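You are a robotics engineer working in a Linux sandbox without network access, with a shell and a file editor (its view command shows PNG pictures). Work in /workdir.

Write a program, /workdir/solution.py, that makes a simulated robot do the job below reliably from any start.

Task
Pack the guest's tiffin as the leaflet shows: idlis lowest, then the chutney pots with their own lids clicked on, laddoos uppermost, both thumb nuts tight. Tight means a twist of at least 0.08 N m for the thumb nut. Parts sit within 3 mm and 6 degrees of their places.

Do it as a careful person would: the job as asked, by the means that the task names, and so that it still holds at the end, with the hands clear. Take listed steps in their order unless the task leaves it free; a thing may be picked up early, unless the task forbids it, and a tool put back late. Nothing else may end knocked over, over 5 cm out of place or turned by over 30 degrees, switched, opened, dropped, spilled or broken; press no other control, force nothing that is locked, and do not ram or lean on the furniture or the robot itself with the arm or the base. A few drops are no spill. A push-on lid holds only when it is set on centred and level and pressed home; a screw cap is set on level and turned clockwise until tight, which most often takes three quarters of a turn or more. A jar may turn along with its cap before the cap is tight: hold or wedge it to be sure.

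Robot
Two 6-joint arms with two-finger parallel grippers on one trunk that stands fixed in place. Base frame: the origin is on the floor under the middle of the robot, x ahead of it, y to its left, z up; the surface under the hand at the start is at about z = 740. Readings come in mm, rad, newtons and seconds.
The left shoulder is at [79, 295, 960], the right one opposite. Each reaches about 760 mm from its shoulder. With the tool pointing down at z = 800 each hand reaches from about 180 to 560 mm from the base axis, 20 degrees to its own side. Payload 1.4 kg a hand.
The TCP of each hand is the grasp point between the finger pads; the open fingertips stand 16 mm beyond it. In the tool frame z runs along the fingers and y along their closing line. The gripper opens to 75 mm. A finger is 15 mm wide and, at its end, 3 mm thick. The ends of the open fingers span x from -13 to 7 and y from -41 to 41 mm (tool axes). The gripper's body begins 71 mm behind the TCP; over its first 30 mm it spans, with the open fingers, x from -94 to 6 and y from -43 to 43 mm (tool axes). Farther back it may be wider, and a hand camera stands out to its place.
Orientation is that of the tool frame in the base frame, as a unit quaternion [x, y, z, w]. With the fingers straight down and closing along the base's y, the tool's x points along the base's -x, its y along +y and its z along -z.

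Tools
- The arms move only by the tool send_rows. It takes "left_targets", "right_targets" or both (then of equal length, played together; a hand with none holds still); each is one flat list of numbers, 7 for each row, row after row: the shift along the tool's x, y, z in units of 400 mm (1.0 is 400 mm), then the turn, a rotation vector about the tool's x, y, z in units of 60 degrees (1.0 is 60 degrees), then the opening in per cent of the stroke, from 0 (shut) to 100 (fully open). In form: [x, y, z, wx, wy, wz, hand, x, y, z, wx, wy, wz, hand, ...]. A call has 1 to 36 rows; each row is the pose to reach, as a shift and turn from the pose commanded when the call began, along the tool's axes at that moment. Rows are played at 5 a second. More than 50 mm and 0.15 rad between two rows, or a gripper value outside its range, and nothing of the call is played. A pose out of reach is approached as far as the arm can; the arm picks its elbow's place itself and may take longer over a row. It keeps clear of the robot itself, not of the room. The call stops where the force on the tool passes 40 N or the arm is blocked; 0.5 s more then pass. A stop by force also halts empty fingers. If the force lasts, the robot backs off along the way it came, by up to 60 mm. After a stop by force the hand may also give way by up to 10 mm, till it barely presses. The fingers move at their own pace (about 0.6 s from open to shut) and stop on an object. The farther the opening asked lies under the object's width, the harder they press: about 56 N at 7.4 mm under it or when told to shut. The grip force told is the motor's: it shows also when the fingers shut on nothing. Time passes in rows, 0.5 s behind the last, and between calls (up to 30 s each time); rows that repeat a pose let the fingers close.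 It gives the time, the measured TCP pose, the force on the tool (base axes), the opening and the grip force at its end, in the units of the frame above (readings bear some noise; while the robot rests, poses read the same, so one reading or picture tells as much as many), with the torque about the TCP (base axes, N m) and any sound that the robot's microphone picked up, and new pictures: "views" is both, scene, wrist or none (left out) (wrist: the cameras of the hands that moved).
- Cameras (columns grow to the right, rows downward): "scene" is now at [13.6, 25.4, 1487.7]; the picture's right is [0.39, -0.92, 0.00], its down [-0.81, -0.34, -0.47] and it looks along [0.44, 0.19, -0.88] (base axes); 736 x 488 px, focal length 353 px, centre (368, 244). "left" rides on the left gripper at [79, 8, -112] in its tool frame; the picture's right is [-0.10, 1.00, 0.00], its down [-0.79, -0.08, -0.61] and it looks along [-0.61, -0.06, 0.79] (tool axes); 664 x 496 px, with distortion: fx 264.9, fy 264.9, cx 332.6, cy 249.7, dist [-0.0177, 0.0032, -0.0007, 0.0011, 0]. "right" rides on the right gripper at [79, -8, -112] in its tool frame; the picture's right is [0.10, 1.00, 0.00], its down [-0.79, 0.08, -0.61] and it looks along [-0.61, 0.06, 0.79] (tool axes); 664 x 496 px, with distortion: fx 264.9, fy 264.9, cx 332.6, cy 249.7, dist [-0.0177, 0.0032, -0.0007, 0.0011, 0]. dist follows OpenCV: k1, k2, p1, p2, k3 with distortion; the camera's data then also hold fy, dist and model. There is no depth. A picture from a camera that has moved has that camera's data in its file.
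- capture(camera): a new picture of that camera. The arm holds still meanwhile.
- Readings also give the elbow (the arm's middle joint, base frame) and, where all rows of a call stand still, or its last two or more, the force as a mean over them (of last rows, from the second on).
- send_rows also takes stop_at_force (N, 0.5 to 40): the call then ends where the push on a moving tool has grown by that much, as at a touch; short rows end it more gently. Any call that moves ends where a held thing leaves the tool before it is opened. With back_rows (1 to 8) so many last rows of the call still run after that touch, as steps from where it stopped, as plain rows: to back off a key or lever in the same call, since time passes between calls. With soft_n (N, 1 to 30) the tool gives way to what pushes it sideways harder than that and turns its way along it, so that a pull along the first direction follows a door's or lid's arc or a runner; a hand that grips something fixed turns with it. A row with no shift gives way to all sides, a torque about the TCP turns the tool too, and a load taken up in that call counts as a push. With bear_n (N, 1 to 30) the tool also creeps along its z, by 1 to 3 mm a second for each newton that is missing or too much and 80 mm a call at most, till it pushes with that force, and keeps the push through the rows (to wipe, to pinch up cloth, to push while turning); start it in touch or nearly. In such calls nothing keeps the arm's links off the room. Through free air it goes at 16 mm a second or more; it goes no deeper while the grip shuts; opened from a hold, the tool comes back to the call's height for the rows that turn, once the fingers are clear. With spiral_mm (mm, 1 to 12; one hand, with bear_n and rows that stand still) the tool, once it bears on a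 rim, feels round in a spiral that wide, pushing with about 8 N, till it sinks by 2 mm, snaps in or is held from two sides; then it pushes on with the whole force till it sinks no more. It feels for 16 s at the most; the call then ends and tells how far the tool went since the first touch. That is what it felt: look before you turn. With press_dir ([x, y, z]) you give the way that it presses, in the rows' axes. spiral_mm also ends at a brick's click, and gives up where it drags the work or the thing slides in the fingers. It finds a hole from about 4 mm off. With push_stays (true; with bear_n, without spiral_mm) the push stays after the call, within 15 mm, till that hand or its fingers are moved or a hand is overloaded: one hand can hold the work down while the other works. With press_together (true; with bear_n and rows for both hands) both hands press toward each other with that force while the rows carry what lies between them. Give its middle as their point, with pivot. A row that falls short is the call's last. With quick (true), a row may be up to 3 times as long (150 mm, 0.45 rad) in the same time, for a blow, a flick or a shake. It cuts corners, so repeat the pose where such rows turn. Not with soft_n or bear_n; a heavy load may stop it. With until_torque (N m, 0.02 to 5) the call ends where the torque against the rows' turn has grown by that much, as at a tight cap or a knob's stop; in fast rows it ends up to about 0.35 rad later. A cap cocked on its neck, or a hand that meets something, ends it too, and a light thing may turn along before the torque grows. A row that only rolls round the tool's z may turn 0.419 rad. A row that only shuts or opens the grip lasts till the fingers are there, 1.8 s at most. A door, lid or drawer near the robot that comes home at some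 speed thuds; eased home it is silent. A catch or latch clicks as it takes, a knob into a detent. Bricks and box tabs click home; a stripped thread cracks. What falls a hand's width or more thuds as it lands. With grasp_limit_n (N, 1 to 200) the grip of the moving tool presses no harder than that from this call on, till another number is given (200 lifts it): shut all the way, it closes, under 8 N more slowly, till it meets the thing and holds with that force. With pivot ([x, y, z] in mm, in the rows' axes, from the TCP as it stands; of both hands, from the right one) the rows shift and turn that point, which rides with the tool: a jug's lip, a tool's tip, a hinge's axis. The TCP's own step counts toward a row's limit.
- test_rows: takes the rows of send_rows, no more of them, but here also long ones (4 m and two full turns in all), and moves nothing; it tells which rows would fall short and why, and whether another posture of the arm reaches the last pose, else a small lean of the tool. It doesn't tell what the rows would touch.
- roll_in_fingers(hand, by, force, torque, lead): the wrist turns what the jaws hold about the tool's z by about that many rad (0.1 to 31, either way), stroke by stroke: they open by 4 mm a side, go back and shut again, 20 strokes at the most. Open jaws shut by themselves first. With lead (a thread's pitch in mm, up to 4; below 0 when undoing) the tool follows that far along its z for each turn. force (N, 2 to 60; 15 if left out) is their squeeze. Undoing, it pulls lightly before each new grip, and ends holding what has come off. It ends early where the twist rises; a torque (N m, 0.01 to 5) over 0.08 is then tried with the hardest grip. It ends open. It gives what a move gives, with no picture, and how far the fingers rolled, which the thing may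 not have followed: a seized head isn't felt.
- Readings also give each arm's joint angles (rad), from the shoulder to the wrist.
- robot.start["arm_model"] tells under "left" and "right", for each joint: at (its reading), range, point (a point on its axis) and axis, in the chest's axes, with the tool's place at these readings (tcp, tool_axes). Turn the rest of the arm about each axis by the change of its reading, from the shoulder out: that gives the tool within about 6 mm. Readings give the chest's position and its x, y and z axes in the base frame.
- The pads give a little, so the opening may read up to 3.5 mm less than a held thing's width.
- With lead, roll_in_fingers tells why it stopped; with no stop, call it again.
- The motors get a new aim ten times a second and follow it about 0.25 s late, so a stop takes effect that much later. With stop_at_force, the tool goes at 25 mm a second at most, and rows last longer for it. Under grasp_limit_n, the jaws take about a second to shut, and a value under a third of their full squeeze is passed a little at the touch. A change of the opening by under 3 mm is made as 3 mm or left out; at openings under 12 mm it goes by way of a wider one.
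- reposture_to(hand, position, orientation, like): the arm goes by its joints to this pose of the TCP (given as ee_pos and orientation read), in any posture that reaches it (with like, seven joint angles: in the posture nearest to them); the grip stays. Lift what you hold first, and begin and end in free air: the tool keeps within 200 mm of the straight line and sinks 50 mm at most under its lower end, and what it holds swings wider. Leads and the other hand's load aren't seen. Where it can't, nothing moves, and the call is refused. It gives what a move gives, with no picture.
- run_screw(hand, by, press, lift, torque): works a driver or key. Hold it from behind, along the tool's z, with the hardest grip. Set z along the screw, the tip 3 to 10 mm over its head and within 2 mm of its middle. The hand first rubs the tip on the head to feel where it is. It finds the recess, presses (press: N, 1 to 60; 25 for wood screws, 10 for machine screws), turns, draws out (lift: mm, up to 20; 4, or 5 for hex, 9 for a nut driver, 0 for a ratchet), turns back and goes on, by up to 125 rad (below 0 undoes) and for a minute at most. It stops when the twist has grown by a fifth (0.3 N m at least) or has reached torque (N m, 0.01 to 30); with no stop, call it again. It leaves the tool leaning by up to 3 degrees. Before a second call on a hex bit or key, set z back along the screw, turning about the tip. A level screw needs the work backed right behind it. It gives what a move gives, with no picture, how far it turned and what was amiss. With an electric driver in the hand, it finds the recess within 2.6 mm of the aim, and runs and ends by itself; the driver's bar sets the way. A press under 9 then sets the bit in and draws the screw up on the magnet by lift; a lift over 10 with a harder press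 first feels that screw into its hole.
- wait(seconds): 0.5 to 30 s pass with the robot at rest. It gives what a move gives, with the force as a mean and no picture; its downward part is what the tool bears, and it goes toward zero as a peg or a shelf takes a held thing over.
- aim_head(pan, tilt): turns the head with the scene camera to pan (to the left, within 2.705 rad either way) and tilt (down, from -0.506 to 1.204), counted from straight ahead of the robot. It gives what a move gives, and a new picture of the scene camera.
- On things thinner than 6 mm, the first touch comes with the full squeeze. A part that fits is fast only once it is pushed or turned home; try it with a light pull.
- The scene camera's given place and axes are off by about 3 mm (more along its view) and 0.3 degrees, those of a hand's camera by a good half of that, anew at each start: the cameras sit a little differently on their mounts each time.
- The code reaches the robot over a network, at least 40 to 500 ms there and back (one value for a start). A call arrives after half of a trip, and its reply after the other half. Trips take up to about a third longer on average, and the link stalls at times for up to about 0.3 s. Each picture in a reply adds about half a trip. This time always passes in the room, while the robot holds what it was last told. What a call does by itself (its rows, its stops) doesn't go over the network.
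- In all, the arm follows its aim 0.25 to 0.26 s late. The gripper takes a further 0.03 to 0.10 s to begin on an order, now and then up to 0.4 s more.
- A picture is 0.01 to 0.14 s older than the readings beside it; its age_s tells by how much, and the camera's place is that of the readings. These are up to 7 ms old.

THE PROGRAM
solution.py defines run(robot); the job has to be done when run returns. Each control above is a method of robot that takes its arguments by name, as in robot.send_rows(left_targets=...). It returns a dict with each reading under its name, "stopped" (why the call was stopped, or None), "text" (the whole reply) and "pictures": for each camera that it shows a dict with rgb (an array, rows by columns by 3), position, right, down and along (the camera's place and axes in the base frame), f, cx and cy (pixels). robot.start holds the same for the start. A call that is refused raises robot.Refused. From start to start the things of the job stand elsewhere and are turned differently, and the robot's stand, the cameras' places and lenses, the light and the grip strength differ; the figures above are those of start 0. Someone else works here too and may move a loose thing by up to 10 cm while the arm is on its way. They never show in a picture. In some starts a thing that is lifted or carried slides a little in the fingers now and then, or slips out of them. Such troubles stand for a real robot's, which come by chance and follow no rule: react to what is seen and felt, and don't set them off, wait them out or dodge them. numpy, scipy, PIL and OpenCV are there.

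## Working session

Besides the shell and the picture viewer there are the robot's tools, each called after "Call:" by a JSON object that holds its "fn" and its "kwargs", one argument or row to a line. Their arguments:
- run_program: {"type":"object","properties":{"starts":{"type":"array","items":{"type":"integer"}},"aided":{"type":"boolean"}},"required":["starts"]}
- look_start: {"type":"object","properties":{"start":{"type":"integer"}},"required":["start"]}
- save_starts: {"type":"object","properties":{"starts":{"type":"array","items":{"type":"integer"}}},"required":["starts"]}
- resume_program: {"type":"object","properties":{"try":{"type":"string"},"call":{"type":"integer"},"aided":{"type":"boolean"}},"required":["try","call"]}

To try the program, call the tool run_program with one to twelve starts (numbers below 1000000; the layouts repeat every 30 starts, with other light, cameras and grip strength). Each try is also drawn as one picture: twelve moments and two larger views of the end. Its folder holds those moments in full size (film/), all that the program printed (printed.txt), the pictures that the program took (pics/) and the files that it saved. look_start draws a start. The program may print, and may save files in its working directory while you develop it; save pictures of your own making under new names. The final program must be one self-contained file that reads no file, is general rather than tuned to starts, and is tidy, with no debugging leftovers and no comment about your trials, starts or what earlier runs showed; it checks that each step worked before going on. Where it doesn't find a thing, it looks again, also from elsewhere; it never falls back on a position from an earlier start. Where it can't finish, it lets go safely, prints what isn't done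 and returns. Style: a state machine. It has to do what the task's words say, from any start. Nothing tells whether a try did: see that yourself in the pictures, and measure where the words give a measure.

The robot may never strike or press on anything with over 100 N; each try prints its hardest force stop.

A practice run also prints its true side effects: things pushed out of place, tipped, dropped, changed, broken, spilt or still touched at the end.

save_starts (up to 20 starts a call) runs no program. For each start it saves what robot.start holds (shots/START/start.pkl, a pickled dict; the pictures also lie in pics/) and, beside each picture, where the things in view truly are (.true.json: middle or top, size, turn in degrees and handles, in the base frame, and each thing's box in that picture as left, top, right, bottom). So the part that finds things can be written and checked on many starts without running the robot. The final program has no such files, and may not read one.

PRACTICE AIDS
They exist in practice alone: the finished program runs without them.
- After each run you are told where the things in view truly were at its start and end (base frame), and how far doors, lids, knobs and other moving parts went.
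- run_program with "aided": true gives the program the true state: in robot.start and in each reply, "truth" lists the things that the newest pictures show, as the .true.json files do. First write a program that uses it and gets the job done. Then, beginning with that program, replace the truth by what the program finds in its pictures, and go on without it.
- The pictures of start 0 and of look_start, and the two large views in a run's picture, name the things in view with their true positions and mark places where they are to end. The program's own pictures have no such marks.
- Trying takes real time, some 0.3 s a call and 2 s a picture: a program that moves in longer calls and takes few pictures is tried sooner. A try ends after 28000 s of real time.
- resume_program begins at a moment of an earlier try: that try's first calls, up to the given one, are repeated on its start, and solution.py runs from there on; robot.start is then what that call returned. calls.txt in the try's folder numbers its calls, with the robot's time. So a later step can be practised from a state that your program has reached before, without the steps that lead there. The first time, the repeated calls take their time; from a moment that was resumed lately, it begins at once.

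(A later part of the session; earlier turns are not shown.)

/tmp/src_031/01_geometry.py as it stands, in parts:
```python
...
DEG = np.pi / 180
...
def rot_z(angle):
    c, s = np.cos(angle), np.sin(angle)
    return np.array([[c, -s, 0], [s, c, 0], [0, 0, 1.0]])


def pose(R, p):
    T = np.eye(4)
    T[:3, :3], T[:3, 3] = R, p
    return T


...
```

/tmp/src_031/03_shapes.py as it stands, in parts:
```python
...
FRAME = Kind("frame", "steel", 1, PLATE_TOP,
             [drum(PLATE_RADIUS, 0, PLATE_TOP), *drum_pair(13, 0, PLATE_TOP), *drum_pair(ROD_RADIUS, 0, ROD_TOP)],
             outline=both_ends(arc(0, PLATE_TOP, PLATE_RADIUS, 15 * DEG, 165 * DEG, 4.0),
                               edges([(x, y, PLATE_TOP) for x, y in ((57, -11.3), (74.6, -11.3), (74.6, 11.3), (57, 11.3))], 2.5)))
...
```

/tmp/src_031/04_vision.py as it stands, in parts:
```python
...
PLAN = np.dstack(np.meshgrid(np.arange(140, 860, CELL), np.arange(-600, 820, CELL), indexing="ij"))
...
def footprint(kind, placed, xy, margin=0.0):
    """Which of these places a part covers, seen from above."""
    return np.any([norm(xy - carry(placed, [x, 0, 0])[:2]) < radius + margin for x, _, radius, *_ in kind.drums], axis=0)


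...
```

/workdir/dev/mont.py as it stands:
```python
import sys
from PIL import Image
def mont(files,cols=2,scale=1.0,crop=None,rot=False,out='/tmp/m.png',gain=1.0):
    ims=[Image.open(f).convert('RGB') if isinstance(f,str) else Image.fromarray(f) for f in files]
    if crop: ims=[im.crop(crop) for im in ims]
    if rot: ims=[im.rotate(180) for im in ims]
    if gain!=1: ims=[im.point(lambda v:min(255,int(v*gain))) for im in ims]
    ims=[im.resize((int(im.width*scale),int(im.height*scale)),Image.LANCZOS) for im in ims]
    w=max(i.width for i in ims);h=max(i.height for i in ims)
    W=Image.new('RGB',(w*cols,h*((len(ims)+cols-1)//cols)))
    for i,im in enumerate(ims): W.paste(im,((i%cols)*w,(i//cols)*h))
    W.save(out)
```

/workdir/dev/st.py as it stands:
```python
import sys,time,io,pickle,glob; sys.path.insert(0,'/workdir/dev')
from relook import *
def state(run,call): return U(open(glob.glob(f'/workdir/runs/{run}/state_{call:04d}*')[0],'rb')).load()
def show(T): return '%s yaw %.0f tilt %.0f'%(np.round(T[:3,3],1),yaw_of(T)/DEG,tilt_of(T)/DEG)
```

Call:
{"fn": "run_program", "kwargs": {
  "starts": [122,147,144,120,135,125],
  "aided": true
}}

```text
start 122: the program ran to its end; ended at 868 s after 404 calls; force stops 0; side effects: none; picture: runs/031_start122/film.png
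truly, at the start (base frame, mm): tiffin frame middle [467.0, 232.0, 823.0], turned 118.0 degrees; tiffin tin middle [248.0, 378.0, 763.0], turned 107.0 degrees; tiffin tin middle [271.0, 571.0, 763.0], turned 0.0 degrees; tiffin tin middle [395.0, 415.0, 763.0], turned -90.0 degrees; tiffin lid middle [543.0, 607.0, 752.0], turned -101.0 degrees; tiffin handle middle [254.0, 120.0, 761.0], turned 1.0 degrees; small idli middle [462.0, 25.0, 754.0], turned -90.0 degrees; small idli middle [462.0, -55.0, 754.0], turned -90.0 degrees; small idli middle [462.0, -135.0, 754.0], turned -90.0 degrees; laddoo middle [386.0, 43.0, 759.0], turned -90.0 degrees; laddoo middle [386.0, -22.0, 759.0], turned -90.0 degrees; laddoo middle [386.0, -87.0, 759.0], turned -90.0 degrees; laddoo middle [386.0, -152.0, 759.0], turned -90.0 degrees; green chutney pot middle [243.0, 181.0, 754.0], turned -143.0 degrees; red chutney pot middle [214.0, -203.0, 754.0], turned 78.0 degrees; thumb nut middle [212.0, 23.0, 746.0], turned -98.0 degrees
truly, at the end (base frame, mm): tiffin frame middle [391.0, 168.0, 823.0], turned -46.0 degrees; tiffin tin middle [248.0, 378.0, 763.0], turned 107.0 degrees; tiffin tin middle [390.0, 168.0, 808.0], turned 134.0 degrees; tiffin tin middle [390.0, 168.0, 768.0], turned -46.0 degrees; tiffin lid middle [543.0, 607.0, 752.0], turned -101.0 degrees; tiffin handle middle [311.0, -149.0, 761.0], turned -90.0 degrees; small idli middle [462.0, 25.0, 754.0], turned -90.0 degrees; small idli middle [462.0, -55.0, 754.0], turned -90.0 degrees; small idli middle [462.0, -135.0, 754.0], turned -90.0 degrees; laddoo middle [386.0, 43.0, 759.0], turned -90.0 degrees; laddoo middle [386.0, -22.0, 759.0], turned -90.0 degrees; laddoo middle [386.0, -87.0, 759.0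], turned -90.0 degrees; laddoo middle [386.0, -152.0, 759.0], turned -90.0 degrees; thumb nut middle [346.0, 214.0, 907.0], turned -73.0 degrees; thumb nut middle [435.0, 122.0, 907.0], turned 155.0 degrees; green pot lid middle [406.0, 185.0, 815.0], turned -82.0 degrees

start 147: the program ran to its end; ended at 654 s after 324 calls; force stops 0; side effects: none; picture: runs/031_start147/film.png
truly, at the start (base frame, mm): tiffin frame middle [505.0, 156.0, 823.0], turned 64.0 degrees; tiffin tin middle [255.0, 373.0, 763.0], turned -27.0 degrees; tiffin tin middle [365.0, 583.0, 763.0], turned -90.0 degrees; tiffin tin middle [455.0, 352.0, 763.0], turned -70.0 degrees; tiffin lid middle [594.0, 557.0, 752.0], turned -120.0 degrees; tiffin handle middle [235.0, 129.0, 761.0], turned 116.0 degrees; small idli middle [557.0, -34.0, 754.0], turned -101.0 degrees; small idli middle [542.0, -113.0, 754.0], turned -101.0 degrees; small idli middle [527.0, -191.0, 754.0], turned -101.0 degrees; laddoo middle [486.0, -2.0, 759.0], turned -101.0 degrees; laddoo middle [474.0, -66.0, 759.0], turned -101.0 degrees; laddoo middle [461.0, -130.0, 759.0], turned -101.0 degrees; laddoo middle [449.0, -194.0, 759.0], turned -101.0 degrees; green chutney pot middle [198.0, 16.0, 754.0], turned -60.0 degrees; red chutney pot middle [267.0, -162.0, 754.0], turned 30.0 degrees; thumb nut middle [290.0, -249.0, 746.0], turned -43.0 degrees
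truly, at the end (base frame, mm): tiffin frame middle [339.0, -28.0, 823.0], turned 74.0 degrees; tiffin tin middle [255.0, 373.0, 763.0], turned -27.0 degrees; tiffin tin middle [339.0, -28.0, 808.0], turned 74.0 degrees; tiffin tin middle [339.0, -29.0, 768.0], turned -106.0 degrees; tiffin lid middle [594.0, 557.0, 752.0], turned -120.0 degrees; tiffin handle middle [235.0, 129.0, 761.0], turned 116.0 degrees; small idli middle [557.0, -34.0, 754.0], turned -101.0 degrees; small idli middle [542.0, -113.0, 754.0], turned -101.0 degrees; small idli middle [527.0, -191.0, 754.0], turned -101.0 degrees; laddoo middle [486.0, -2.0, 759.0], turned -101.0 degrees; laddoo middle [474.0, -66.0, 759.0], turned -101.0 degrees; laddoo middle [461.0, -130.0, 759.0], turned -101.0 degrees; laddoo middle [449.0, -194.0, 759.0], turned -101.0 degrees; red chutney pot middle [360.0, -34.0, 803.0], turned -105.0 degrees; thumb nut middle [290.0, -249.0, 746.0], turned -43.0 degrees; thumb nut middle [243.0, 253.0, 746.0], turned -30.0 degrees

start 144: the program ran to its end; ended at 632 s after 307 calls; force stops 0; side effects: none; picture: runs/031_start144/film.png
truly, at the start (base frame, mm): tiffin frame middle [375.0, 240.0, 823.0], turned -90.0 degrees; tiffin tin middle [262.0, 428.0, 763.0], turned 168.0 degrees; tiffin tin middle [290.0, 665.0, 763.0], turned -25.0 degrees; tiffin tin middle [494.0, 409.0, 763.0], turned 172.0 degrees; tiffin lid middle [625.0, 595.0, 752.0], turned 99.0 degrees; tiffin handle middle [234.0, 90.0, 761.0], turned -3.0 degrees; small idli middle [462.0, 25.0, 754.0], turned -90.0 degrees; small idli middle [462.0, -55.0, 754.0], turned -90.0 degrees; small idli middle [462.0, -135.0, 754.0], turned -90.0 degrees; laddoo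 middle [386.0, 43.0, 759.0], turned -90.0 degrees; laddoo middle [386.0, -22.0, 759.0], turned -90.0 degrees; laddoo middle [386.0, -87.0, 759.0], turned -90.0 degrees; laddoo middle [386.0, -152.0, 759.0], turned -90.0 degrees; green chutney pot middle [536.0, -256.0, 754.0], turned -179.0 degrees; red chutney pot middle [218.0, -242.0, 754.0], turned -135.0 degrees; thumb nut middle [281.0, -55.0, 746.0], turned -171.0 degrees
truly, at the end (base frame, mm): tiffin frame middle [293.0, 110.0, 827.0], turned -106.0 degrees; tiffin tin middle [262.0, 428.0, 763.0], turned 168.0 degrees; tiffin tin middle [290.0, 665.0, 763.0], turned -25.0 degrees; tiffin tin middle [309.0, 103.0, 774.0], turned 73.0 degrees; tiffin lid middle [625.0, 595.0, 752.0], turned 99.0 degrees; tiffin handle middle [324.0, -151.0, 761.0], turned 90.0 degrees; small idli middle [462.0, 25.0, 754.0], turned -90.0 degrees; small idli middle [462.0, -55.0, 754.0], turned -90.0 degrees; small idli middle [462.0, -135.0, 754.0], turned -90.0 degrees; laddoo middle [386.0, 42.0, 759.0], turned -90.0 degrees; laddoo middle [386.0, -23.0, 759.0], turned -90.0 degrees; laddoo middle [386.0, -88.0, 759.0], turned -90.0 degrees; laddoo middle [386.0, -153.0, 759.0], turned -90.0 degrees; green chutney pot middle [536.0, -256.0, 754.0], turned -179.0 degrees; red chutney pot middle [218.0, -242.0, 754.0], turned -135.0 degrees; thumb nut middle [281.0, -55.0, 746.0], turned -171.0 degrees

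start 120: the program ran to its end; ended at 641 s after 251 calls; force stops 0; side effects: none; picture: runs/031_start120/film.png
truly, at the start (base frame, mm): tiffin frame middle [457.0, 213.0, 823.0], turned -178.0 degrees; tiffin tin middle [296.0, 358.0, 763.0], turned -86.0 degrees; tiffin tin middle [390.0, 548.0, 763.0], turned 75.0 degrees; tiffin tin middle [445.0, 365.0, 763.0], turned -90.0 degrees; tiffin lid middle [610.0, 510.0, 752.0], turned 160.0 degrees; tiffin handle middle [317.0, 153.0, 761.0], turned -98.0 degrees; small idli middle [516.0, -49.0, 754.0], turned -89.0 degrees; small idli middle [518.0, -129.0, 754.0], turned -89.0 degrees; small idli middle [520.0, -209.0, 754.0], turned -89.0 degrees; laddoo middle [440.0, -33.0, 759.0], turned -89.0 degrees; laddoo middle [441.0, -98.0, 759.0], turned -89.0 degrees; laddoo middle [443.0, -163.0, 759.0], turned -89.0 degrees; laddoo middle [445.0, -228.0, 759.0], turned -89.0 degrees; green chutney pot middle [292.0, -209.0, 754.0], turned 111.0 degrees; red chutney pot middle [285.0, -137.0, 754.0], turned -10.0 degrees; thumb nut middle [356.0, -88.0, 746.0], turned 149.0 degrees
truly, at the end (base frame, mm): tiffin frame middle [311.0, 20.0, 823.0], turned -90.0 degrees; tiffin tin middle [310.0, 20.0, 768.0], turned -90.0 degrees; tiffin tin middle [390.0, 548.0, 763.0], turned 75.0 degrees; tiffin tin middle [445.0, 365.0, 763.0], turned -90.0 degrees; tiffin lid middle [610.0, 510.0, 752.0], turned 160.0 degrees; tiffin handle middle [310.0, 227.0, 761.0], turned 45.0 degrees; small idli middle [323.0, 43.0, 759.0], turned -79.0 degrees; small idli middle [284.0, 19.0, 759.0], turned -2.0 degrees; small idli middle [324.0, -1.0, 759.0], turned -33.0 degrees; laddoo middle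 [440.0, -33.0, 759.0], turned -89.0 degrees; laddoo middle [441.0, -98.0, 759.0], turned -89.0 degrees; laddoo middle [443.0, -163.0, 759.0], turned -89.0 degrees; laddoo middle [445.0, -228.0, 759.0], turned -89.0 degrees; green chutney pot middle [292.0, -209.0, 754.0], turned 111.0 degrees; red chutney pot middle [285.0, -137.0, 754.0], turned -10.0 degrees; thumb nut middle [356.0, -88.0, 746.0], turned 149.0 degrees

start 135: the program ran to its end; ended at 639 s after 261 calls; force stops 0; side effects: none; picture: runs/031_start135/film.png
truly, at the start (base frame, mm): tiffin frame middle [444.0, 85.0, 823.0], turned -84.0 degrees; tiffin tin middle [277.0, 288.0, 763.0], turned -159.0 degrees; tiffin tin middle [377.0, 528.0, 763.0], turned -33.0 degrees; tiffin tin middle [440.0, 277.0, 763.0], turned -84.0 degrees; tiffin lid middle [610.0, 406.0, 752.0], turned 110.0 degrees; tiffin handle middle [290.0, 129.0, 761.0], turned 21.0 degrees; small idli middle [553.0, -173.0, 754.0], turned -99.0 degrees; small idli middle [540.0, -252.0, 754.0], turned -99.0 degrees; small idli middle [528.0, -331.0, 754.0], turned -99.0 degrees; laddoo middle [480.0, -144.0, 759.0], turned -99.0 degrees; laddoo middle [470.0, -208.0, 759.0], turned -99.0 degrees; laddoo middle [460.0, -272.0, 759.0], turned -99.0 degrees; laddoo middle [450.0, -337.0, 759.0], turned -99.0 degrees; green chutney pot middle [318.0, 51.0, 754.0], turned 146.0 degrees; red chutney pot middle [284.0, -270.0, 754.0], turned -57.0 degrees; thumb nut middle [365.0, -98.0, 746.0], turned -5.0 degrees
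truly, at the end (base frame, mm): tiffin frame middle [310.0, -8.0, 823.0], turned -90.0 degrees; tiffin tin middle [277.0, 288.0, 763.0], turned -159.0 degrees; tiffin tin middle [309.0, -8.0, 768.0], turned -91.0 degrees; tiffin tin middle [440.0, 277.0, 763.0], turned -84.0 degrees; tiffin lid middle [610.0, 406.0, 752.0], turned 110.0 degrees; tiffin handle middle [290.0, 129.0, 761.0], turned 21.0 degrees; small idli middle [323.0, 13.0, 759.0], turned 115.0 degrees; small idli middle [283.0, -8.0, 759.0], turned 151.0 degrees; small idli middle [323.0, -31.0, 759.0], turned -39.0 degrees; laddoo middle [480.0, -144.0, 759.0], turned -99.0 degrees; laddoo middle [470.0, -208.0, 759.0], turned -99.0 degrees; laddoo middle [460.0, -272.0, 759.0], turned -99.0 degrees; laddoo middle [450.0, -337.0, 759.0], turned -99.0 degrees; green chutney pot middle [535.0, 2.0, 754.0], turned 86.0 degrees; red chutney pot middle [284.0, -270.0, 754.0], turned -57.0 degrees; thumb nut middle [365.0, -98.0, 746.0], turned -5.0 degrees

start 125: the program ran to its end; ended at 141 s after 64 calls; force stops 0; side effects: wf nut0 is still touched; picture: runs/031_start125/film.png
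truly, at the start (base frame, mm): tiffin frame middle [468.0, 86.0, 823.0], turned 98.0 degrees; tiffin tin middle [253.0, 259.0, 763.0], turned -109.0 degrees; tiffin tin middle [381.0, 566.0, 763.0], turned -148.0 degrees; tiffin tin middle [504.0, 273.0, 763.0], turned -134.0 degrees; tiffin lid middle [580.0, 494.0, 752.0], turned -16.0 degrees; tiffin handle middle [269.0, 102.0, 761.0], turned 18.0 degrees; small idli middle [532.0, -109.0, 754.0], turned -83.0 degrees; small idli middle [542.0, -188.0, 754.0], turned -83.0 degrees; small idli middle [551.0, -268.0, 754.0], turned -83.0 degrees; laddoo middle [455.0, -99.0, 759.0], turned -83.0 degrees; laddoo middle [462.0, -164.0, 759.0], turned -83.0 degrees; laddoo middle [470.0, -229.0, 759.0], turned -83.0 degrees; laddoo middle [477.0, -293.0, 759.0], turned -83.0 degrees; green chutney pot middle [344.0, -271.0, 754.0], turned -98.0 degrees; red chutney pot middle [247.0, 24.0, 754.0], turned 83.0 degrees; thumb nut middle [220.0, -104.0, 746.0], turned -109.0 degrees
truly, at the end (base frame, mm): tiffin frame middle [468.0, 86.0, 823.0], turned 98.0 degrees; tiffin tin middle [253.0, 259.0, 763.0], turned -109.0 degrees; tiffin tin middle [381.0, 566.0, 763.0], turned -148.0 degrees; tiffin lid middle [580.0, 494.0, 752.0], turned -16.0 degrees; tiffin handle middle [269.0, 102.0, 761.0], turned 18.0 degrees; small idli middle [551.0, -268.0, 754.0], turned -83.0 degrees; laddoo middle [462.0, -164.0, 759.0], turned -83.0 degrees; laddoo middle [470.0, -229.0, 759.0], turned -83.0 degrees; laddoo middle [477.0, -293.0, 759.0], turned -83.0 degrees; green chutney pot middle [344.0, -271.0, 754.0], turned -98.0 degrees; red chutney pot middle [247.0, 24.0, 754.0], turned 83.0 degrees; thumb nut middle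 [218.0, -103.0, 908.0], turned -108.0 degrees; thumb nut middle [249.0, -60.0, 746.0], turned -96.0 degrees; green pot lid middle [229.0, -232.0, 745.0], turned 67.0 degrees; snack platter middle [505.0, -192.0, 744.0], turned -83.0 degrees
```

```bash
cd /workdir/runs; for s in 122 147 144 120 135 125; do echo "=== $s"; grep -h "Setback\|RESULT\|plan \|END\|Error\|STOP\|Not done\|mate" 031_start$s/out.txt | cut -c1-150; done
```

```text
=== 122
   plan right handle [252.6 119.2 740.1] yaw 1.2 tilt 0.0 pitch 8 to [ 310. -150.  740.] yaw 90.0 tilt 0.0 1.2s
   plan left frame [466.5 233.  739.8] yaw 117.4 tilt 0.0 pitch 0 to [390. 170. 740.] yaw -45.0 tilt 0.0 1.0s
   plan left tin [394.4 415.5 740.1] yaw 90.0 tilt 0.1 pitch 16 to [390.  168.1 745.4] yaw -45.5 tilt 0.0 1.2s
   RESULT tin [-0.6 -0.6  5.8] yaw 0.1 tilt 0.3 off [-0.6 -0.6  0.4]
   RESULT tin [-0.6 -0.6  5.8] yaw 0.1 tilt 0.3 off [-0.6 -0.6  0.4]
   plan left tin [268.8 573.1 740.1] yaw -0.4 tilt 0.1 pitch 16 to [390.  168.3 785.3] yaw -45.7 tilt 0.1 1.1s
   RESULT tin [-0.6 -0.6 45.5] yaw -0.0 tilt 0.3 off [-0.6 -0.6  0.1]
   RESULT tin [-0.6 -0.6 45.5] yaw -0.0 tilt 0.3 off [-0.6 -0.6  0.1]
   plan left green pot [241.7 180.8 739.8] yaw -3.1 tilt 0.1 pitch 0 to [406.1 184.4 789.1] yaw -45.6 tilt 0.1 0.5s
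   RESULT green pot [-1.4 22.2  3.5] yaw 0.0 tilt 0.1 off [-1.4 -0.8 -0.1]
   RESULT green pot [-1.4 22.2  3.5] yaw 0.0 tilt 0.1 off [-1.4 -0.8 -0.1]
   plan left red pot [ 213.1 -204.8  740.1] yaw 0.5 tilt 0.1 pitch 45 to [430. 405. 740.] yaw 0.0 tilt 0.0 0.5s
   plan left red pot [432.3 404.8 740. ] yaw 120.1 tilt 0.0 pitch 0 to [372.1 152.4 788.9] yaw -45.7 tilt 0.2 0.2s
   mate green pot [-1.3 22.5  3.7] yaw 0.0 tilt 0.0 off [-1.3 -0.5  0.1]
   RESULT red pot [ -1.9 -22.7   4. ] yaw -0.0 tilt 0.0 off [-1.9  0.3  0.4]
   mate green pot [-1.3 22.5  3.7] yaw 0.0 tilt 0.0 off [-1.3 -0.5  0.1]
   RESULT red pot [ -1.9 -22.7   4. ] yaw -0.0 tilt 0.0 off [-1.9  0.3  0.4]
   plan left green pot lid [276.4  -6.8 740. ] yaw -0.5 tilt 0.0 pitch 0 to [403.6 184.6 810.5] yaw -45.7 tilt 0.1 0.8s
   mate red pot [ -2.2 -23.6   3.7] yaw -0.0 tilt 0.0 off [-2.2 -0.6  0.1]
   RESULT green pot [-1.  22.5  3.5] yaw 0.0 tilt 0.0 off [-1.  -0.5 -0.1]
   mate red pot [ -2.2 -23.6   3.7] yaw -0.0 tilt 0.0 off [-2.2 -0.6  0.1]
   RESULT green pot [-1.  22.5  3.5] yaw 0.0 tilt 0.0 off [-1.  -0.5 -0.1]
   plan left red pot lid [199.5 -64.7 740. ] yaw 0.3 tilt 0.1 pitch 30 to [430. 360. 740.] yaw 0.0 tilt 0.0 0.4s
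   plan left red pot lid [428.9 361.  740. ] yaw 30.0 tilt 0.0 pitch 0 to [370.5 153.5 810.4] yaw -45.7 tilt 0.2 0.7s
   mate green pot [-1.  22.9  3.6] yaw -0.0 tilt 0.0 off [-1.  -0.1 -0. ]
   RESULT red pot [ -2.3 -22.9   3.5] yaw 0.0 tilt 0.1 off [-2.3  0.1 -0.1]
   mate green pot [-0.9 22.9  3.6] yaw -0.0 tilt 0.0 off [-0.9 -0.1 -0. ]
   RESULT red pot [ -2.3 -22.9   3.4] yaw -0.0 tilt 0.0 off [-2.3  0.1 -0.2]
   plan right thumb nut [570.  -52.4 740.2] yaw 0.1 tilt 0.1 pitch 32 to [434.1 122.2 901. ] yaw -45.5 tilt 0.0 0.7s
   RESULT thumb nut [ 64.1   1.  160.8] yaw 0.0 tilt 0.5 off [ 0.   1.  -0.5]
   RESULT thumb nut [ 64.1   1.  160.8] yaw 0.0 tilt 0.5 off [ 0.   1.  -0.5]
   plan left thumb nut [210.4  22.4 740.5] yaw 0.4 tilt 0.0 pitch 30 to [344.8 213.  901. ] yaw -45.6 tilt 0.0 0.2s
   RESULT thumb nut [-64.2   0.3 159.5] yaw -0.0 tilt 0.2 off [-0.1  0.3 -1.8]
   RESULT thumb nut [-64.2   0.3 159.5] yaw -0.0 tilt 0.2 off [-0.1  0.3 -1.8]
END clock 867.9 cpu 58 real 1139
=== 147
   plan left green pot lid [311.  -56.1 739.8] yaw -0.1 tilt 0.0 pitch 0 to [325. 210. 740.] yaw 0.0 tilt 0.0 1.5s
   plan right green pot [197.6  15.3 740.2] yaw 0.3 tilt 0.0 pitch 30 to [400. 105. 740.] yaw 0.0 tilt 0.0 0.9s
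   plan left frame [505.4 154.9 739.9] yaw 64.0 tilt 0.1 pitch 16 to [340. -30. 740.] yaw 75.0 tilt 0.0 1.3s
   plan left tin [455.7 352.9 740.1] yaw 109.7 tilt 0.1 pitch 16 to [338.3 -28.3 745.3] yaw 74.4 tilt 0.0 1.9s
   RESULT tin [-1.4  0.   5. ] yaw -0.4 tilt 0.9 off [-1.4  0.  -0.4]
   RESULT tin [-1.4  0.   5. ] yaw -0.4 tilt 0.9 off [-1.4  0.  -0.4]
   plan left tin [365.9 585.1 740.1] yaw 90.4 tilt 0.1 pitch 16 to [338.8 -28.6 785.3] yaw 74.2 tilt 0.0 0.8s
   RESULT tin [-0.1 -0.1 45. ] yaw -0.1 tilt 0.4 off [-0.1 -0.1 -0.4]
   RESULT tin [-0.1 -0.1 45. ] yaw -0.1 tilt 0.4 off [-0.1 -0.1 -0.4]
   plan left green pot [400.1 106.2 739.8] yaw -139.8 tilt 0.1 pitch 8 to [316.1 -22.1 789.1] yaw 74.2 tilt 0.1 1.2s
   RESULT green pot [ 0.1 23.6  3.9] yaw 0.0 tilt 0.1 off [0.1 0.6 0.3]
   RESULT green pot [ 0.1 23.6  3.9] yaw 0.0 tilt 0.1 off [0.1 0.6 0.3]
   plan right red pot [ 266.4 -163.   739.9] yaw 0.7 tilt 0.0 pitch 0 to [360.3 -34.4 788.8] yaw 74.1 tilt 0.1 0.4s
   mate green pot [ 0.2 24.   3.7] yaw -0.0 tilt 0.0 off [0.2 1.  0.1]
   RESULT red pot [  0.6 -21.4   4. ] yaw -0.0 tilt 0.1 off [0.6 1.6 0.4]
   mate green pot [ 0.2 24.   3.7] yaw -0.0 tilt 0.0 off [0.2 1.  0.1]
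   RESULT red pot [  0.6 -21.4   4. ] yaw -0.0 tilt 0.1 off [0.6 1.6 0.4]
   plan left green pot lid [325.7 209.9 739.9] yaw -0.1 tilt 0.1 pitch 8 to [315.5 -21.8 810.3] yaw 74.1 tilt 0.1 0.7s
   mate red pot [  0.7 -21.9   3.7] yaw -0.0 tilt 0.0 off [0.7 1.1 0.1]
   RESULT green pot [ 0.5 23.6  3.5] yaw -0.0 tilt 0.0 off [ 0.5  0.6 -0.1]
   mate red pot [  0.7 -21.9   3.7] yaw -0.0 tilt 0.0 off [0.7 1.1 0.1]
   RESULT green pot [ 0.5 23.6  3.5] yaw -0.0 tilt 0.0 off [ 0.5  0.6 -0.1]
   plan right red pot lid [330.  114.8 740.1] yaw 0.6 tilt 0.1 pitch 0 to [359.6 -33.8 810.5] yaw 74.1 tilt 0.1 1.2s
   mate green pot [ 0.6 23.9  3.6] yaw 0.0 tilt 0.0 off [ 0.6  0.9 -0. ]
   RESULT red pot [ -0.2 -21.8   3.6] yaw -0.0 tilt 0.1 off [-0.2  1.2  0. ]
   mate green pot [ 0.6 23.9  3.6] yaw 0.0 tilt 0.0 off [ 0.6  0.9 -0. ]
   RESULT red pot [ -0.2 -21.8   3.6] yaw -0.0 tilt 0.1 off [-0.2  1.2  0. ]
END clock 654.1 cpu 52 real 875
=== 144
   plan left handle [235.3  91.3 739.9] yaw -2.9 tilt 0.0 pitch 16 to [301.2 114.8 739.9] yaw -2.9 tilt 0.0 3.1s
   plan right handle [285.5 111.4 739.9] yaw -0.5 tilt 0.0 pitch 0 to [ 325. -150.  740.] yaw 90.0 tilt 0.0 1.1s
   plan left frame [377.  242.1 740. ] yaw 90.1 tilt 0.0 pitch 0 to [300. 110. 740.] yaw -105.0 tilt 0.0 0.9s
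   plan left tin [496.4 412.2 739.9] yaw 171.8 tilt 0.1 pitch 16 to [304.7 108.8 745.7] yaw -107.7 tilt 0.1 1.0s
   RESULT tin [ 4.  11.6  9.8] yaw 0.4 tilt 5.5 off [ 4.  11.6  4.4]
   RESULT tin [ 3.9 11.9  9.6] yaw 0.4 tilt 6.1 off [ 3.9 11.9  4.2]
Setback: the tin does not sit right
   plan left tin [314.1 100.1 750.6] yaw -108.1 tilt 6.7 pitch 8 to [304.1 107.5 746.3] yaw -108.5 tilt 0.5 1.1s
   RESULT tin [ 3.1 11.3  9.2] yaw 0.7 tilt 3.7 off [ 3.1 11.3  3.8]
   RESULT tin [ 3.1 11.4  9.1] yaw 0.8 tilt 4.1 off [ 3.1 11.4  3.7]
Setback: the tin does not sit right
   plan left tin [312.4 100.  750.5] yaw -107.8 tilt 4.7 pitch 0 to [302.7 106.6 746.6] yaw -108.5 tilt 0.7 1.2s
Setback: the fingers do not get down to the tin
   plan left tin [325.5  99.9 750.6] yaw -104.6 tilt 5.7 pitch 0 to [315.7 106.5 746.7] yaw -105.0 tilt 0.7 1.1s
Setback: the fingers do not get down to the tin
   plan left tin [337.4  97.8 751.1] yaw -110.3 tilt 5.9 pitch 0 to [328.  105.2 746.8] yaw -110.6 tilt 0.7 1.4s
Setback: the fingers do not get down to the tin
   plan left tin [339.4  97.3 751.5] yaw -111.9 tilt 6.0 pitch 8 to [330.1 104.9 746.8] yaw -112.2 tilt 0.7 1.0s
   RESULT tin [ 3.7 11.5  8.4] yaw 0.1 tilt 4.6 off [ 3.7 11.5  3. ]
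   RESULT tin [ 3.6 11.5  8.5] yaw 0.1 tilt 4.9 off [ 3.6 11.5  3.1]
Setback: the tin does not sit right
   plan left tin [312.2 101.1 750.4] yaw -108.2 tilt 5.8 pitch 0 to [302.5 108.1 747.1] yaw -108.3 tilt 0.9 1.4s
   RESULT tin [ 3.  10.1  7.8] yaw 1.0 tilt 2.7 off [ 3.  10.1  2.4]
   RESULT tin [ 2.3 12.9  8.5] yaw 1.4 tilt 4.0 off [ 2.3 12.9  3.1]
Setback: the tin does not sit right
   plan left tin [312.2 102.1 750.5] yaw -105.1 tilt 4.9 pitch 0 to [300.5 108.  747.3] yaw -106.5 tilt 0.9 1.0s
Setback: the fingers do not get down to the tin
Not done: putting in the tin
Not done: putting in the tin
Not done: putting in the green pot
Not done: putting in the red pot
Not done: putting in the green pot lid
Not done: putting in the red pot lid
END clock 632.3 cpu 61 real 890
=== 120
   plan right red pot lid [235.6  19.1 740. ] yaw -0.4 tilt 0.0 pitch 0 to [ 355. -165.  740.] yaw 0.0 tilt 0.0 1.0s
   plan left handle [317.1 151.8 740. ] yaw 81.7 tilt 0.0 pitch 0 to [310. 225. 740.] yaw 45.0 tilt 0.0 1.1s
Setback: the handle is not to be seen
   plan left handle [310.7  72.2 740.1] yaw 82.8 tilt 0.0 pitch 0 to [310. 225. 740.] yaw 45.0 tilt 0.0 1.0s
   plan left frame [457.8 212.3 739.8] yaw 1.7 tilt 0.0 pitch 0 to [310.  20. 740.] yaw 90.0 tilt 0.0 1.1s
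   plan left tin [296.  357.3 740.3] yaw 94.3 tilt 0.0 pitch 16 to [310.6  18.2 745.4] yaw 90.1 tilt 0.0 1.4s
   RESULT tin [-1.1 -0.2  5.1] yaw -0.3 tilt 0.6 off [-1.1 -0.2 -0.3]
   RESULT tin [-1.1 -0.2  5.1] yaw -0.3 tilt 0.6 off [-1.1 -0.2 -0.3]
   plan right idli [ 520.8 -211.3  744. ] yaw -0.7 tilt 0.1 pitch 0 to [324.2  -4.5 749. ] yaw 89.9 tilt 0.0 9.7s
   RESULT idli [-21.2 -13.3   3.6] yaw -0.0 tilt 0.0 off [ 1.4 -0.3 -0. ]
   RESULT idli [-21.2 -13.3   3.6] yaw -0.0 tilt 0.0 off [ 1.4 -0.3 -0. ]
   plan left idli [517.1 -50.9 743.8] yaw -0.0 tilt 0.1 pitch 32 to [325. 405. 740.] yaw 0.0 tilt 0.0 8.1s
   plan left idli [326.4 405.5 740. ] yaw 59.9 tilt 0.0 pitch 0 to [324.2  39.4 749.1] yaw 89.8 tilt 0.2 7.8s
   mate idli [-20.6 -13.2   3.5] yaw 0.0 tilt 0.0 off [ 1.9 -0.2 -0.1]
   RESULT idli [ 23.3 -11.5   3.5] yaw 0.0 tilt 0.0 off [ 0.8  1.5 -0.1]
   mate idli [-20.6 -13.2   3.5] yaw 0.0 tilt 0.0 off [ 1.9 -0.2 -0.1]
   RESULT idli [ 23.3 -11.5   3.5] yaw 0.0 tilt 0.0 off [ 0.8  1.5 -0.1]
   plan right idli [ 518.7 -130.8  743.9] yaw -0.8 tilt 0.1 pitch 0 to [284.8  17.9 748.9] yaw 89.7 tilt 0.1 3.4s
   mate idli [-21.3 -14.    3.6] yaw -0.0 tilt 0.0 off [ 1.3 -1.  -0. ]
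   mate idli [ 22.5 -12.6   3.5] yaw -0.0 tilt 0.0 off [ 0.   0.4 -0.1]
   RESULT idli [-0.8 25.7  3.6] yaw 0.0 tilt 0.0 off [-0.8 -0.3  0. ]
   mate idli [-21.3 -14.    3.6] yaw -0.0 tilt 0.0 off [ 1.3 -1.  -0. ]
   mate idli [ 22.5 -12.6   3.5] yaw -0.0 tilt 0.0 off [ 0.   0.4 -0.1]
   RESULT idli [-0.8 25.7  3.6] yaw 0.0 tilt 0.0 off [-0.8 -0.3  0. ]
END clock 640.5 cpu 71 real 808
=== 135
   plan right thumb nut [260.5  26.1 740.2] yaw -0.1 tilt 0.0 pitch 16 to [475. -60. 740.] yaw 0.0 tilt 0.0 1.1s
   plan right green pot [318.3  49.3 739.9] yaw -1.0 tilt 0.0 pitch 39 to [535.   0. 740.] yaw 0.0 tilt 0.0 2.3s
   plan left frame [444.8  84.4 739.7] yaw 95.7 tilt 0.1 pitch 0 to [310. -10. 740.] yaw 90.0 tilt 0.0 1.2s
   plan left tin [379.3 529.7 740.1] yaw 147.2 tilt 0.1 pitch 16 to [309.9  -9.3 745.4] yaw 89.8 tilt 0.0 2.1s
   RESULT tin [-0.1  0.6  4.9] yaw -0.2 tilt 0.7 off [-0.1  0.6 -0.5]
   RESULT tin [-0.1  0.6  4.9] yaw -0.2 tilt 0.7 off [-0.1  0.6 -0.5]
   plan right idli [ 528.  -334.4  744.1] yaw -0.9 tilt 0.0 pitch 0 to [323.8 -32.1 749. ] yaw 89.6 tilt 0.1 7.8s
   RESULT idli [-22.  -13.9   3.6] yaw -0.0 tilt 0.0 off [ 0.5 -0.9 -0. ]
   RESULT idli [-22.  -13.9   3.6] yaw -0.0 tilt 0.0 off [ 0.5 -0.9 -0. ]
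   plan right idli [ 553.2 -175.8  744. ] yaw 0.1 tilt 0.1 pitch 24 to [415. 120. 740.] yaw 0.0 tilt 0.0 14.8s
   plan left idli [415.2 119.8 740. ] yaw 40.0 tilt 0.0 pitch 8 to [323.2  12.5 749.1] yaw 89.6 tilt 0.2 5.7s
   mate idli [-22.5 -13.1   3.5] yaw 0.0 tilt 0.0 off [-0.  -0.1 -0.1]
   RESULT idli [ 21.5 -12.7   3.5] yaw -0.0 tilt 0.0 off [-1.1  0.3 -0.1]
   mate idli [-22.5 -13.1   3.5] yaw 0.0 tilt 0.0 off [-0.  -0.1 -0.1]
   RESULT idli [ 21.5 -12.7   3.5] yaw -0.0 tilt 0.0 off [-1.1  0.3 -0.1]
   plan right idli [ 540.7 -255.1  743.9] yaw -0.6 tilt 0.1 pitch 0 to [284.   -9.1 749. ] yaw 89.3 tilt 0.2 2.4s
   mate idli [-22.3 -14.4   3.6] yaw 0.0 tilt 0.0 off [ 0.2 -1.4 -0. ]
   mate idli [ 21.4 -13.7   3.5] yaw 0.0 tilt 0.0 off [-1.2 -0.7 -0.1]
   RESULT idli [-0.6 26.3  3.6] yaw 0.0 tilt 0.0 off [-0.6  0.3 -0. ]
   mate idli [-22.3 -14.4   3.6] yaw 0.0 tilt 0.0 off [ 0.2 -1.4 -0. ]
   mate idli [ 21.4 -13.7   3.5] yaw 0.0 tilt 0.0 off [-1.2 -0.7 -0.1]
   RESULT idli [-0.6 26.3  3.6] yaw 0.0 tilt 0.0 off [-0.6  0.3 -0. ]
END clock 639.0 cpu 72 real 826
=== 125
   plan left thumb nut [334.3 -18.1 740.2] yaw 0.2 tilt 0.0 pitch 0 to [250. -60. 740.] yaw 0.0 tilt 0.0 1.4s
   plan left thumb nut [ 221.1 -104.3  740.3] yaw 0.0 tilt 0.0 pitch 45 to [ 310. -195.  740.] yaw 0.0 tilt 0.0 1.1s
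Setback: the thumb nut cannot be put in as it is held
Setback: the thumb nut cannot be put in as it is held
Setback: the thumb nut cannot be put in as it is held
Setback: the thumb nut cannot be put in as it is held
Setback: the thumb nut cannot be put in as it is held
END clock 140.9 cpu 13 real 158
```

```bash
cd /workdir/runs && sed -n 12,100p 031_start144/out.txt | cut -c1-210
```

```text
  #25 look 12
#25 == choose step 0 frame
   plan left handle [235.3  91.3 739.9] yaw -2.9 tilt 0.0 pitch 16 to [301.2 114.8 739.9] yaw -2.9 tilt 0.0 3.1s
#25 == drag step 0 frame
    #26 fingers 0.0 -> 0.0  F 0.1
  #28 look 7 handle 0.95/0.74 [235.5  91.2 739.9] yaw -3.0 tilt 0.0 | truth [234.  90. 761.] yaw -3 tilt 0 z [740.0, 783.0]
    settle 0.3 -> 0.3 (0)
  #33 look 7 handle 0.93/0.78 [285.5 111.4 739.9] yaw -0.5 tilt 0.0 | truth [284. 110. 761.] yaw -1 tilt 0 z [740.0, 783.0]
#33 == choose step 0 frame
   plan right handle [285.5 111.4 739.9] yaw -0.5 tilt 0.0 pitch 0 to [ 325. -150.  740.] yaw 90.0 tilt 0.0 1.1s
#33 == fetch step 0 frame
    #35 fingers 32.0 -> 31.7  F 0.1
  #37 look 12 handle 1.00/0.87 [285.3 111.4 740. ] yaw -0.5 tilt 0.0 | truth [284. 110. 761.] yaw -1 tilt 0 z [740.0, 783.0]
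  #39 look 10 handle 0.98/0.85 [285.2 111.4 740. ] yaw -0.6 tilt 0.0 | truth [284. 110. 761.] yaw -1 tilt 0 z [740.0, 783.0]
    settle 1.4 -> 1.4 (0)
    settle 1.7 -> 0.7 (2)
    #43 fingers 0.0 -> 13.0  F 52.2
  #46 look 11 handle 1.00/0.54 [283.7 109.8 750.1] yaw -0.7 tilt 0.9 | truth [282. 109. 770.] yaw -1 tilt 1 z [748.0, 792.0] inhand [-0.1  0.6  0.2  0.  -0.1 -1.2]
#46 == set_aside step 0 frame
  #48 look 9 handle 0.97/0.53 [ 322.4 -149.8  787.9] yaw 90.2 tilt 0.9 | truth [ 321. -150.  808.] yaw 90 tilt 1 z [786.0, 830.0] inhand [-0.1  0.4 -0.   0.2  0.1 -0.7]
  #50 look 8 handle 1.00/0.53 [ 325.5 -148.4  752.4] yaw 90.2 tilt 0.3 | truth [ 323. -149.  772.] yaw 90 tilt 1 z [749.0, 795.0] inhand [ 0.  0. -0.  0.  0. -0.]
    settle 1.9 -> 1.9 (0)
    #53 fingers 26.0 -> 25.9  F 0.1
  #55 look 8 handle 0.96/0.82 [ 325.5 -150.5  740.1] yaw 90.1 tilt 0.0 | truth [ 324. -151.  761.] yaw 90 tilt 0 z [740.0, 783.0]
#55 == choose step 0 frame
   plan left frame [377.  242.1 740. ] yaw 90.1 tilt 0.0 pitch 0 to [300. 110. 740.] yaw -105.0 tilt 0.0 0.9s
#55 == fetch step 0 frame
    #57 fingers 30.0 -> 30.0  F 0.0
  #59 look 13 frame 1.00/0.94 [376.6 242.1 740.1] yaw 90.1 tilt 0.1 | truth [375. 240. 823.] yaw -90 tilt 0 z [740.0, 905.0]
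  #61 look 12 frame 1.00/0.93 [376.5 242.1 740.1] yaw 90.1 tilt 0.1 | truth [375. 240. 823.] yaw -90 tilt 0 z [740.0, 905.0]
    settle 1.3 -> 1.3 (0)
    settle 1.2 -> 1.2 (0)
    #63 fingers 0.0 -> 5.5  F 51.7
  #66 look 10 frame 1.00/0.93 [375.8 243.4 750.8] yaw 90.0 tilt 0.5 | truth [375. 240. 833.] yaw -90 tilt 1 z [749.0, 916.0] inhand [-0.5 -0.2  0.1 -0.2  1.2 -0.2]
#66 == put_in step 0 frame
  #68 look 15 frame 0.98/0.94 [304.5 109.4 787.6] yaw 75.2 tilt 0.2 | truth [303. 108. 870.] yaw -105 tilt 0 z [787.0, 953.0] inhand [-0.  -0.  -0.  -0.2  0.  -0. ]
  #70 look 14 frame 0.98/0.94 [301.2 110.  751.5] yaw 75.2 tilt 0.4 | truth [299. 108. 834.] yaw -105 tilt 0 z [751.0, 917.0] inhand [-0.1 -0.   0.  -0.   0.2  0.2]
    settle 4.0 -> 4.0 (1)
    #74 fingers 18.0 -> 18.5  F 0.0
#75 == check step 0 frame
  #76 look 16 frame 0.94/1.00 [305.4 107.8 740.2] yaw 72.4 tilt 0.1 | truth [297. 110. 827.] yaw -108 tilt 5 z [739.0, 915.0]
  #79 look 13 frame 0.92/0.93 [304.7 108.8 740.3] yaw 72.3 tilt 0.1 | truth [297. 110. 827.] yaw -108 tilt 5 z [739.0, 915.0]
#79 == choose step 1 tin
   plan left tin [496.4 412.2 739.9] yaw 171.8 tilt 0.1 pitch 16 to [304.7 108.8 745.7] yaw -107.7 tilt 0.1 1.0s
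#79 == fetch step 1 tin
    #80 fingers 23.0 -> 23.5  F 0.1
  #82 look 1 tin 0.82/0.88 [496.3 412.3 739.9] yaw 171.8 tilt 0.1 | truth [494. 409. 763.] yaw 172 tilt 0 z [740.0, 786.0]
  #84 look 1 tin 0.78/0.76 [496.2 412.2 739.9] yaw 171.8 tilt 0.0 | truth [494. 409. 763.] yaw 172 tilt 0 z [740.0, 786.0]
    settle 1.8 -> 1.8 (0)
    settle 3.2 -> 1.0 (4)
    #90 fingers 0.0 -> 3.4  F 52.2
  #93 look 1 tin 0.80/0.71 [496.8 410.9 753.4] yaw 176.8 tilt 2.8 | truth [495. 410. 776.] yaw 177 tilt 3 z [749.0, 802.0] inhand [ 1.   1.  -5.4 -4.3 -1.2 -1.1]
#93 == put_in step 1 tin
  #95 look 11 tin 0.97/0.58 [305.3 110.5 918.3] yaw 72.5 tilt 0.5 | truth [304. 109. 941.] yaw 72 tilt 0 z [918.0, 965.0] inhand [ 0.1  0.2  0.   0.2 -0.1  0. ]
  #97 look 11 tin 0.98/0.62 [306.2 106.7 876.6] yaw 72.3 tilt 0.7 | truth [304. 106. 900.] yaw 72 tilt 1 z [876.0, 924.0] inhand [-0.  -0.1 -0.  -0.1 -0.  -0. ]
    settle 2.1 -> 1.0 (3)
  #101 look 11 tin 0.96/0.61 [303.9 108.1 874.3] yaw 72.3 tilt 0.3 | truth [302. 107. 898.] yaw 72 tilt 0 z [874.0, 921.0] inhand [ 0. -0.  0. -0. -0.  0.]
    settle 0.9 -> 0.5 (1)
  #103 look 11 tin 0.96/0.61 [304.1 107.4 875.5] yaw 72.2 tilt 0.2 | truth [302. 106. 899.] yaw 72 tilt 0 z [875.0, 922.0] inhand [ 0.  0.  0.  0. -0. -0.]
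  #105 look 11 tin 0.96/0.57 [305.  106.6 859.5] yaw 72.2 tilt 0.5 | truth [303. 105. 883.] yaw 72 tilt 1 z [859.0, 907.0] inhand [-0.   0.1  0.   0.   0.1 -0. ]
  #107 look 9 tin 0.76/0.51 [307.3 104.5 806.1] yaw 72.4 tilt 1.3 | truth [306. 104. 829.] yaw 72 tilt 1 z [805.0, 854.0] inhand [-0.  -0.1 -0.1 -0.2  0.   0.1]
  #109 look 8 tin 0.79/0.51 [311.3 102.  752.4] yaw 72.2 tilt 2.2 | truth [309. 101. 775.] yaw 72 tilt 2 z [750.0, 801.0] inhand [-0.   0.   0.1  0.1 -0.   0. ]
  #111 look 8 tin 0.78/0.52 [311.4 101.6 751.9] yaw 72.2 tilt 2.4 | truth [309. 101. 775.] yaw 72 tilt 2 z [749.0, 801.0] inhand [-0.1 -0.  -0.2 -0.2  0.   0.1]
  #113 look 8 tin 0.79/0.51 [311.7 101.5 752.2] yaw 71.9 tilt 2.2 | truth [310. 101. 775.] yaw 72 tilt 2 z [749.0, 801.0] inhand [ 0.1  0.   0.1  0.2  0.  -0.3]
  #115 look 8 tin 0.81/0.53 [312.1 101.2 752.1] yaw 71.7 tilt 2.4 | truth [310. 101. 775.] yaw 72 tilt 2 z [749.0, 802.0] inhand [ 0.  -0.1 -0.1 -0.1  0.  -0.1]
  #117 look 8 tin 0.80/0.51 [312.5 100.1 751.9] yaw 72.0 tilt 2.7 | truth [310. 100. 775.] yaw 72 tilt 3 z [748.0, 802.0] inhand [-0.1 -0.  -0.1 -0.   0.1 -0. ]
    #119 fingers 13.4 -> 13.4  F 0.1
#120 == check step 1 tin
  #121 look 9 tin 0.81/0.57 [312.8 100.4 751.3] yaw 71.7 tilt 4.8 | truth [310. 100. 774.] yaw 72 tilt 5 z [745.0, 802.0]
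  #124 look 7 tin 0.84/0.90 [313.6 100.  750.8] yaw 71.9 tilt 6.0 | truth [310. 100. 774.] yaw 72 tilt 5 z [745.0, 802.0]
   RESULT tin [ 4.  11.6  9.8] yaw 0.4 tilt 5.5 off [ 4.  11.6  4.4]
  #126 look 12 tin 0.83/0.89 [314.1 100.1 750.6] yaw -108.1 tilt 6.7 | truth [310. 100. 774.] yaw 72 tilt 5 z [745.0, 802.0]
   RESULT tin [ 3.9 11.9  9.6] yaw 0.4 tilt 6.1 off [ 3.9 11.9  4.2]
Setback: the tin does not sit right
#126 == choose step 1 tin
   plan left tin [314.1 100.1 750.6] yaw -108.1 tilt 6.7 pitch 8 to [304.1 107.5 746.3] yaw -108.5 tilt 0.5 1.1s
#126 == fetch step 1 tin
    #127 fingers 7.0 -> 6.7  F 0.1
  #129 look 10 tin 0.89/0.73 [313.8 100.2 750.5] yaw -108.2 tilt 6.2 | truth [310. 100. 774.] yaw 72 tilt 5 z [745.0, 802.0]
  #131 look 9 tin 0.88/0.62 [313.7 100.2 750.5] yaw -108.2 tilt 6.0 | truth [310. 100. 774.] yaw 72 tilt 5 z [745.0, 802.0]
    settle 2.2 -> 1.1 (1)
    settle 1.1 -> 0.7 (1)
    #135 fingers 0.0 -> 4.1  F 51.8
  #138 look 8 tin UNSEEN [312.1 101.8 763.3] yaw -108.3 tilt 5.4 | truth [307.  95. 787.] yaw 77 tilt 4 z [760.0, 814.0] inhand [-0.  0.  0.  0.  0.  0.]
#139 == put_in step 1 tin
  #141 look 11 tin 0.94/0.59 [302.3 100.7 922.7] yaw -102.8 tilt 1.6 | truth [301.  98. 946.] yaw 77 tilt 2 z [921.0, 972.0] inhand [ 0.5  1.6 -5.6 -6.1 -0.9  1.1]
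  #143 look 11 tin 0.95/0.59 [304.6 105.9 874.3] yaw -108.1 tilt 0.8 | truth [303. 104. 898.] yaw 72 tilt 1 z [874.0, 922.0] inhand [-0.   0.1  0.   0.   0.1 -0. ]
    settle 1.7 -> 0.4 (2)
  #146 look 11 tin 0.98/0.59 [303.7 106.6 875.8] yaw -107.9 tilt 0.6 | truth [302. 105. 899.] yaw 72 tilt 1 z [875.0, 923.0] inhand [ 0.  0.  0. -0.  0.  0.]
```

View /workdir/runs/031_start144/film.png

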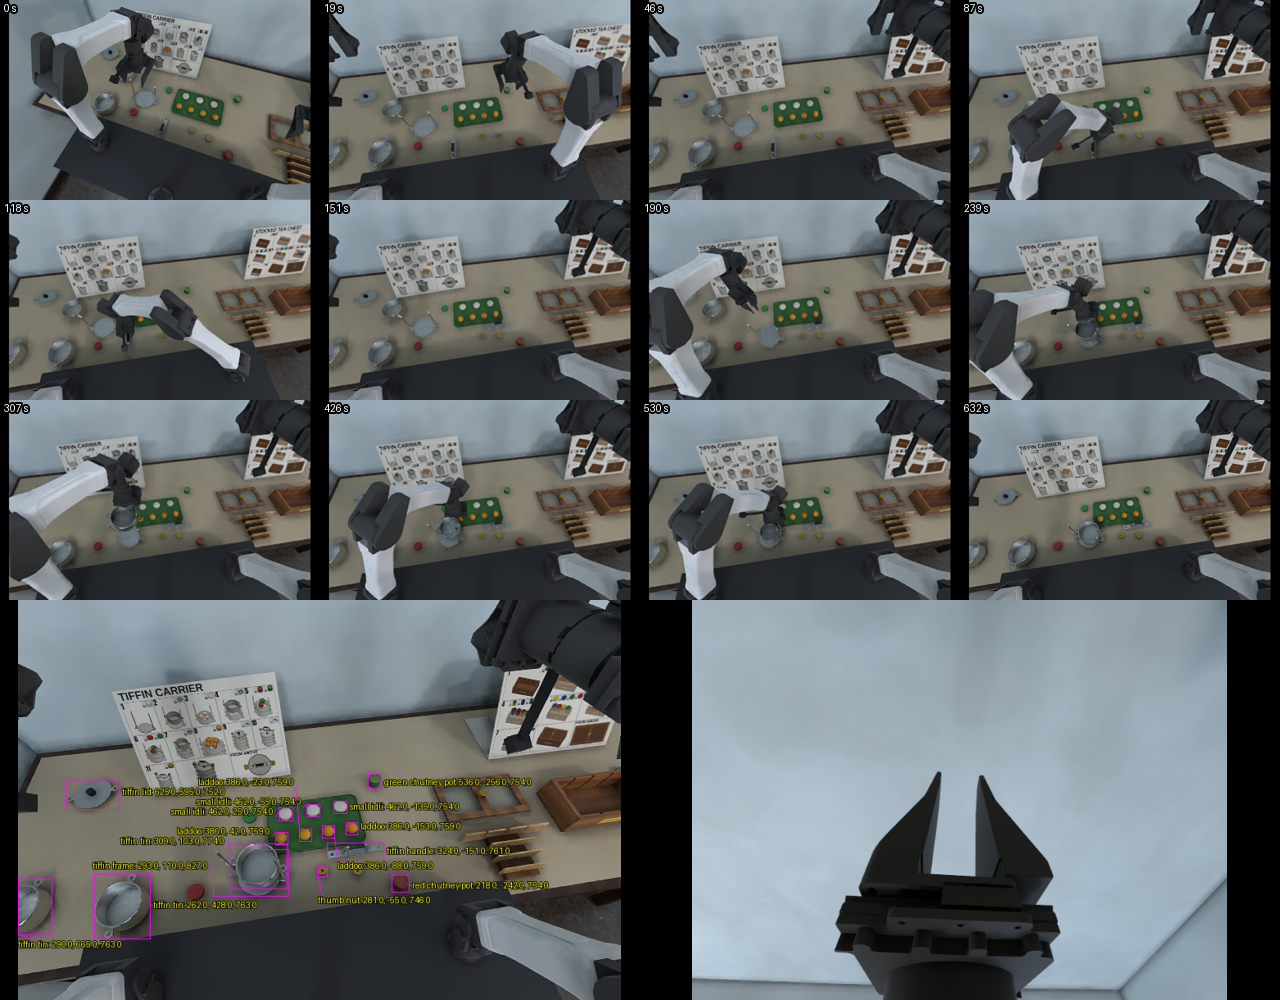

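```bash
cd /workdir/dev && export OMP_NUM_THREADS=1 && python3 - <<'E'
from st import *
from mont import mont
import cv2
ims=[]
for run,n in (('031_start144',55),('029_start84',25)):
    j=state(run,n); w=j.world; r=w.room
    im=np.dstack([(r.tall<0)*200+(r.low<0)*55,(r.tray<0)*100+r.green*100+r.bare*55,(r.low<0)*200]).astype(np.uint8)
    for t in w.things: im[footprint(t.kind,t.pose(),PLAN)]=255
    im[footprint(FRAME,pose(rot_z(-105*DEG),[300,110,740]),PLAN),0]=255
    ims.append(cv2.resize(im[::-1,::-1][80:,150:460].copy(),None,fx=2.2,fy=2.2,interpolation=0))
cv2.imwrite('/tmp/r.png',np.hstack(ims)[:,:,::-1])
a=[cv2.resize(cv2.imread(glob.glob(f'/workdir/runs/031_start144/o_{n:04d}*')[0]),(682,509)) for n in (70,79)]
cv2.imwrite('/tmp/m.png',np.vstack([np.hstack(ims)[:,:1364,::-1],np.hstack(a)]))
E
```

```text
(no output)
```

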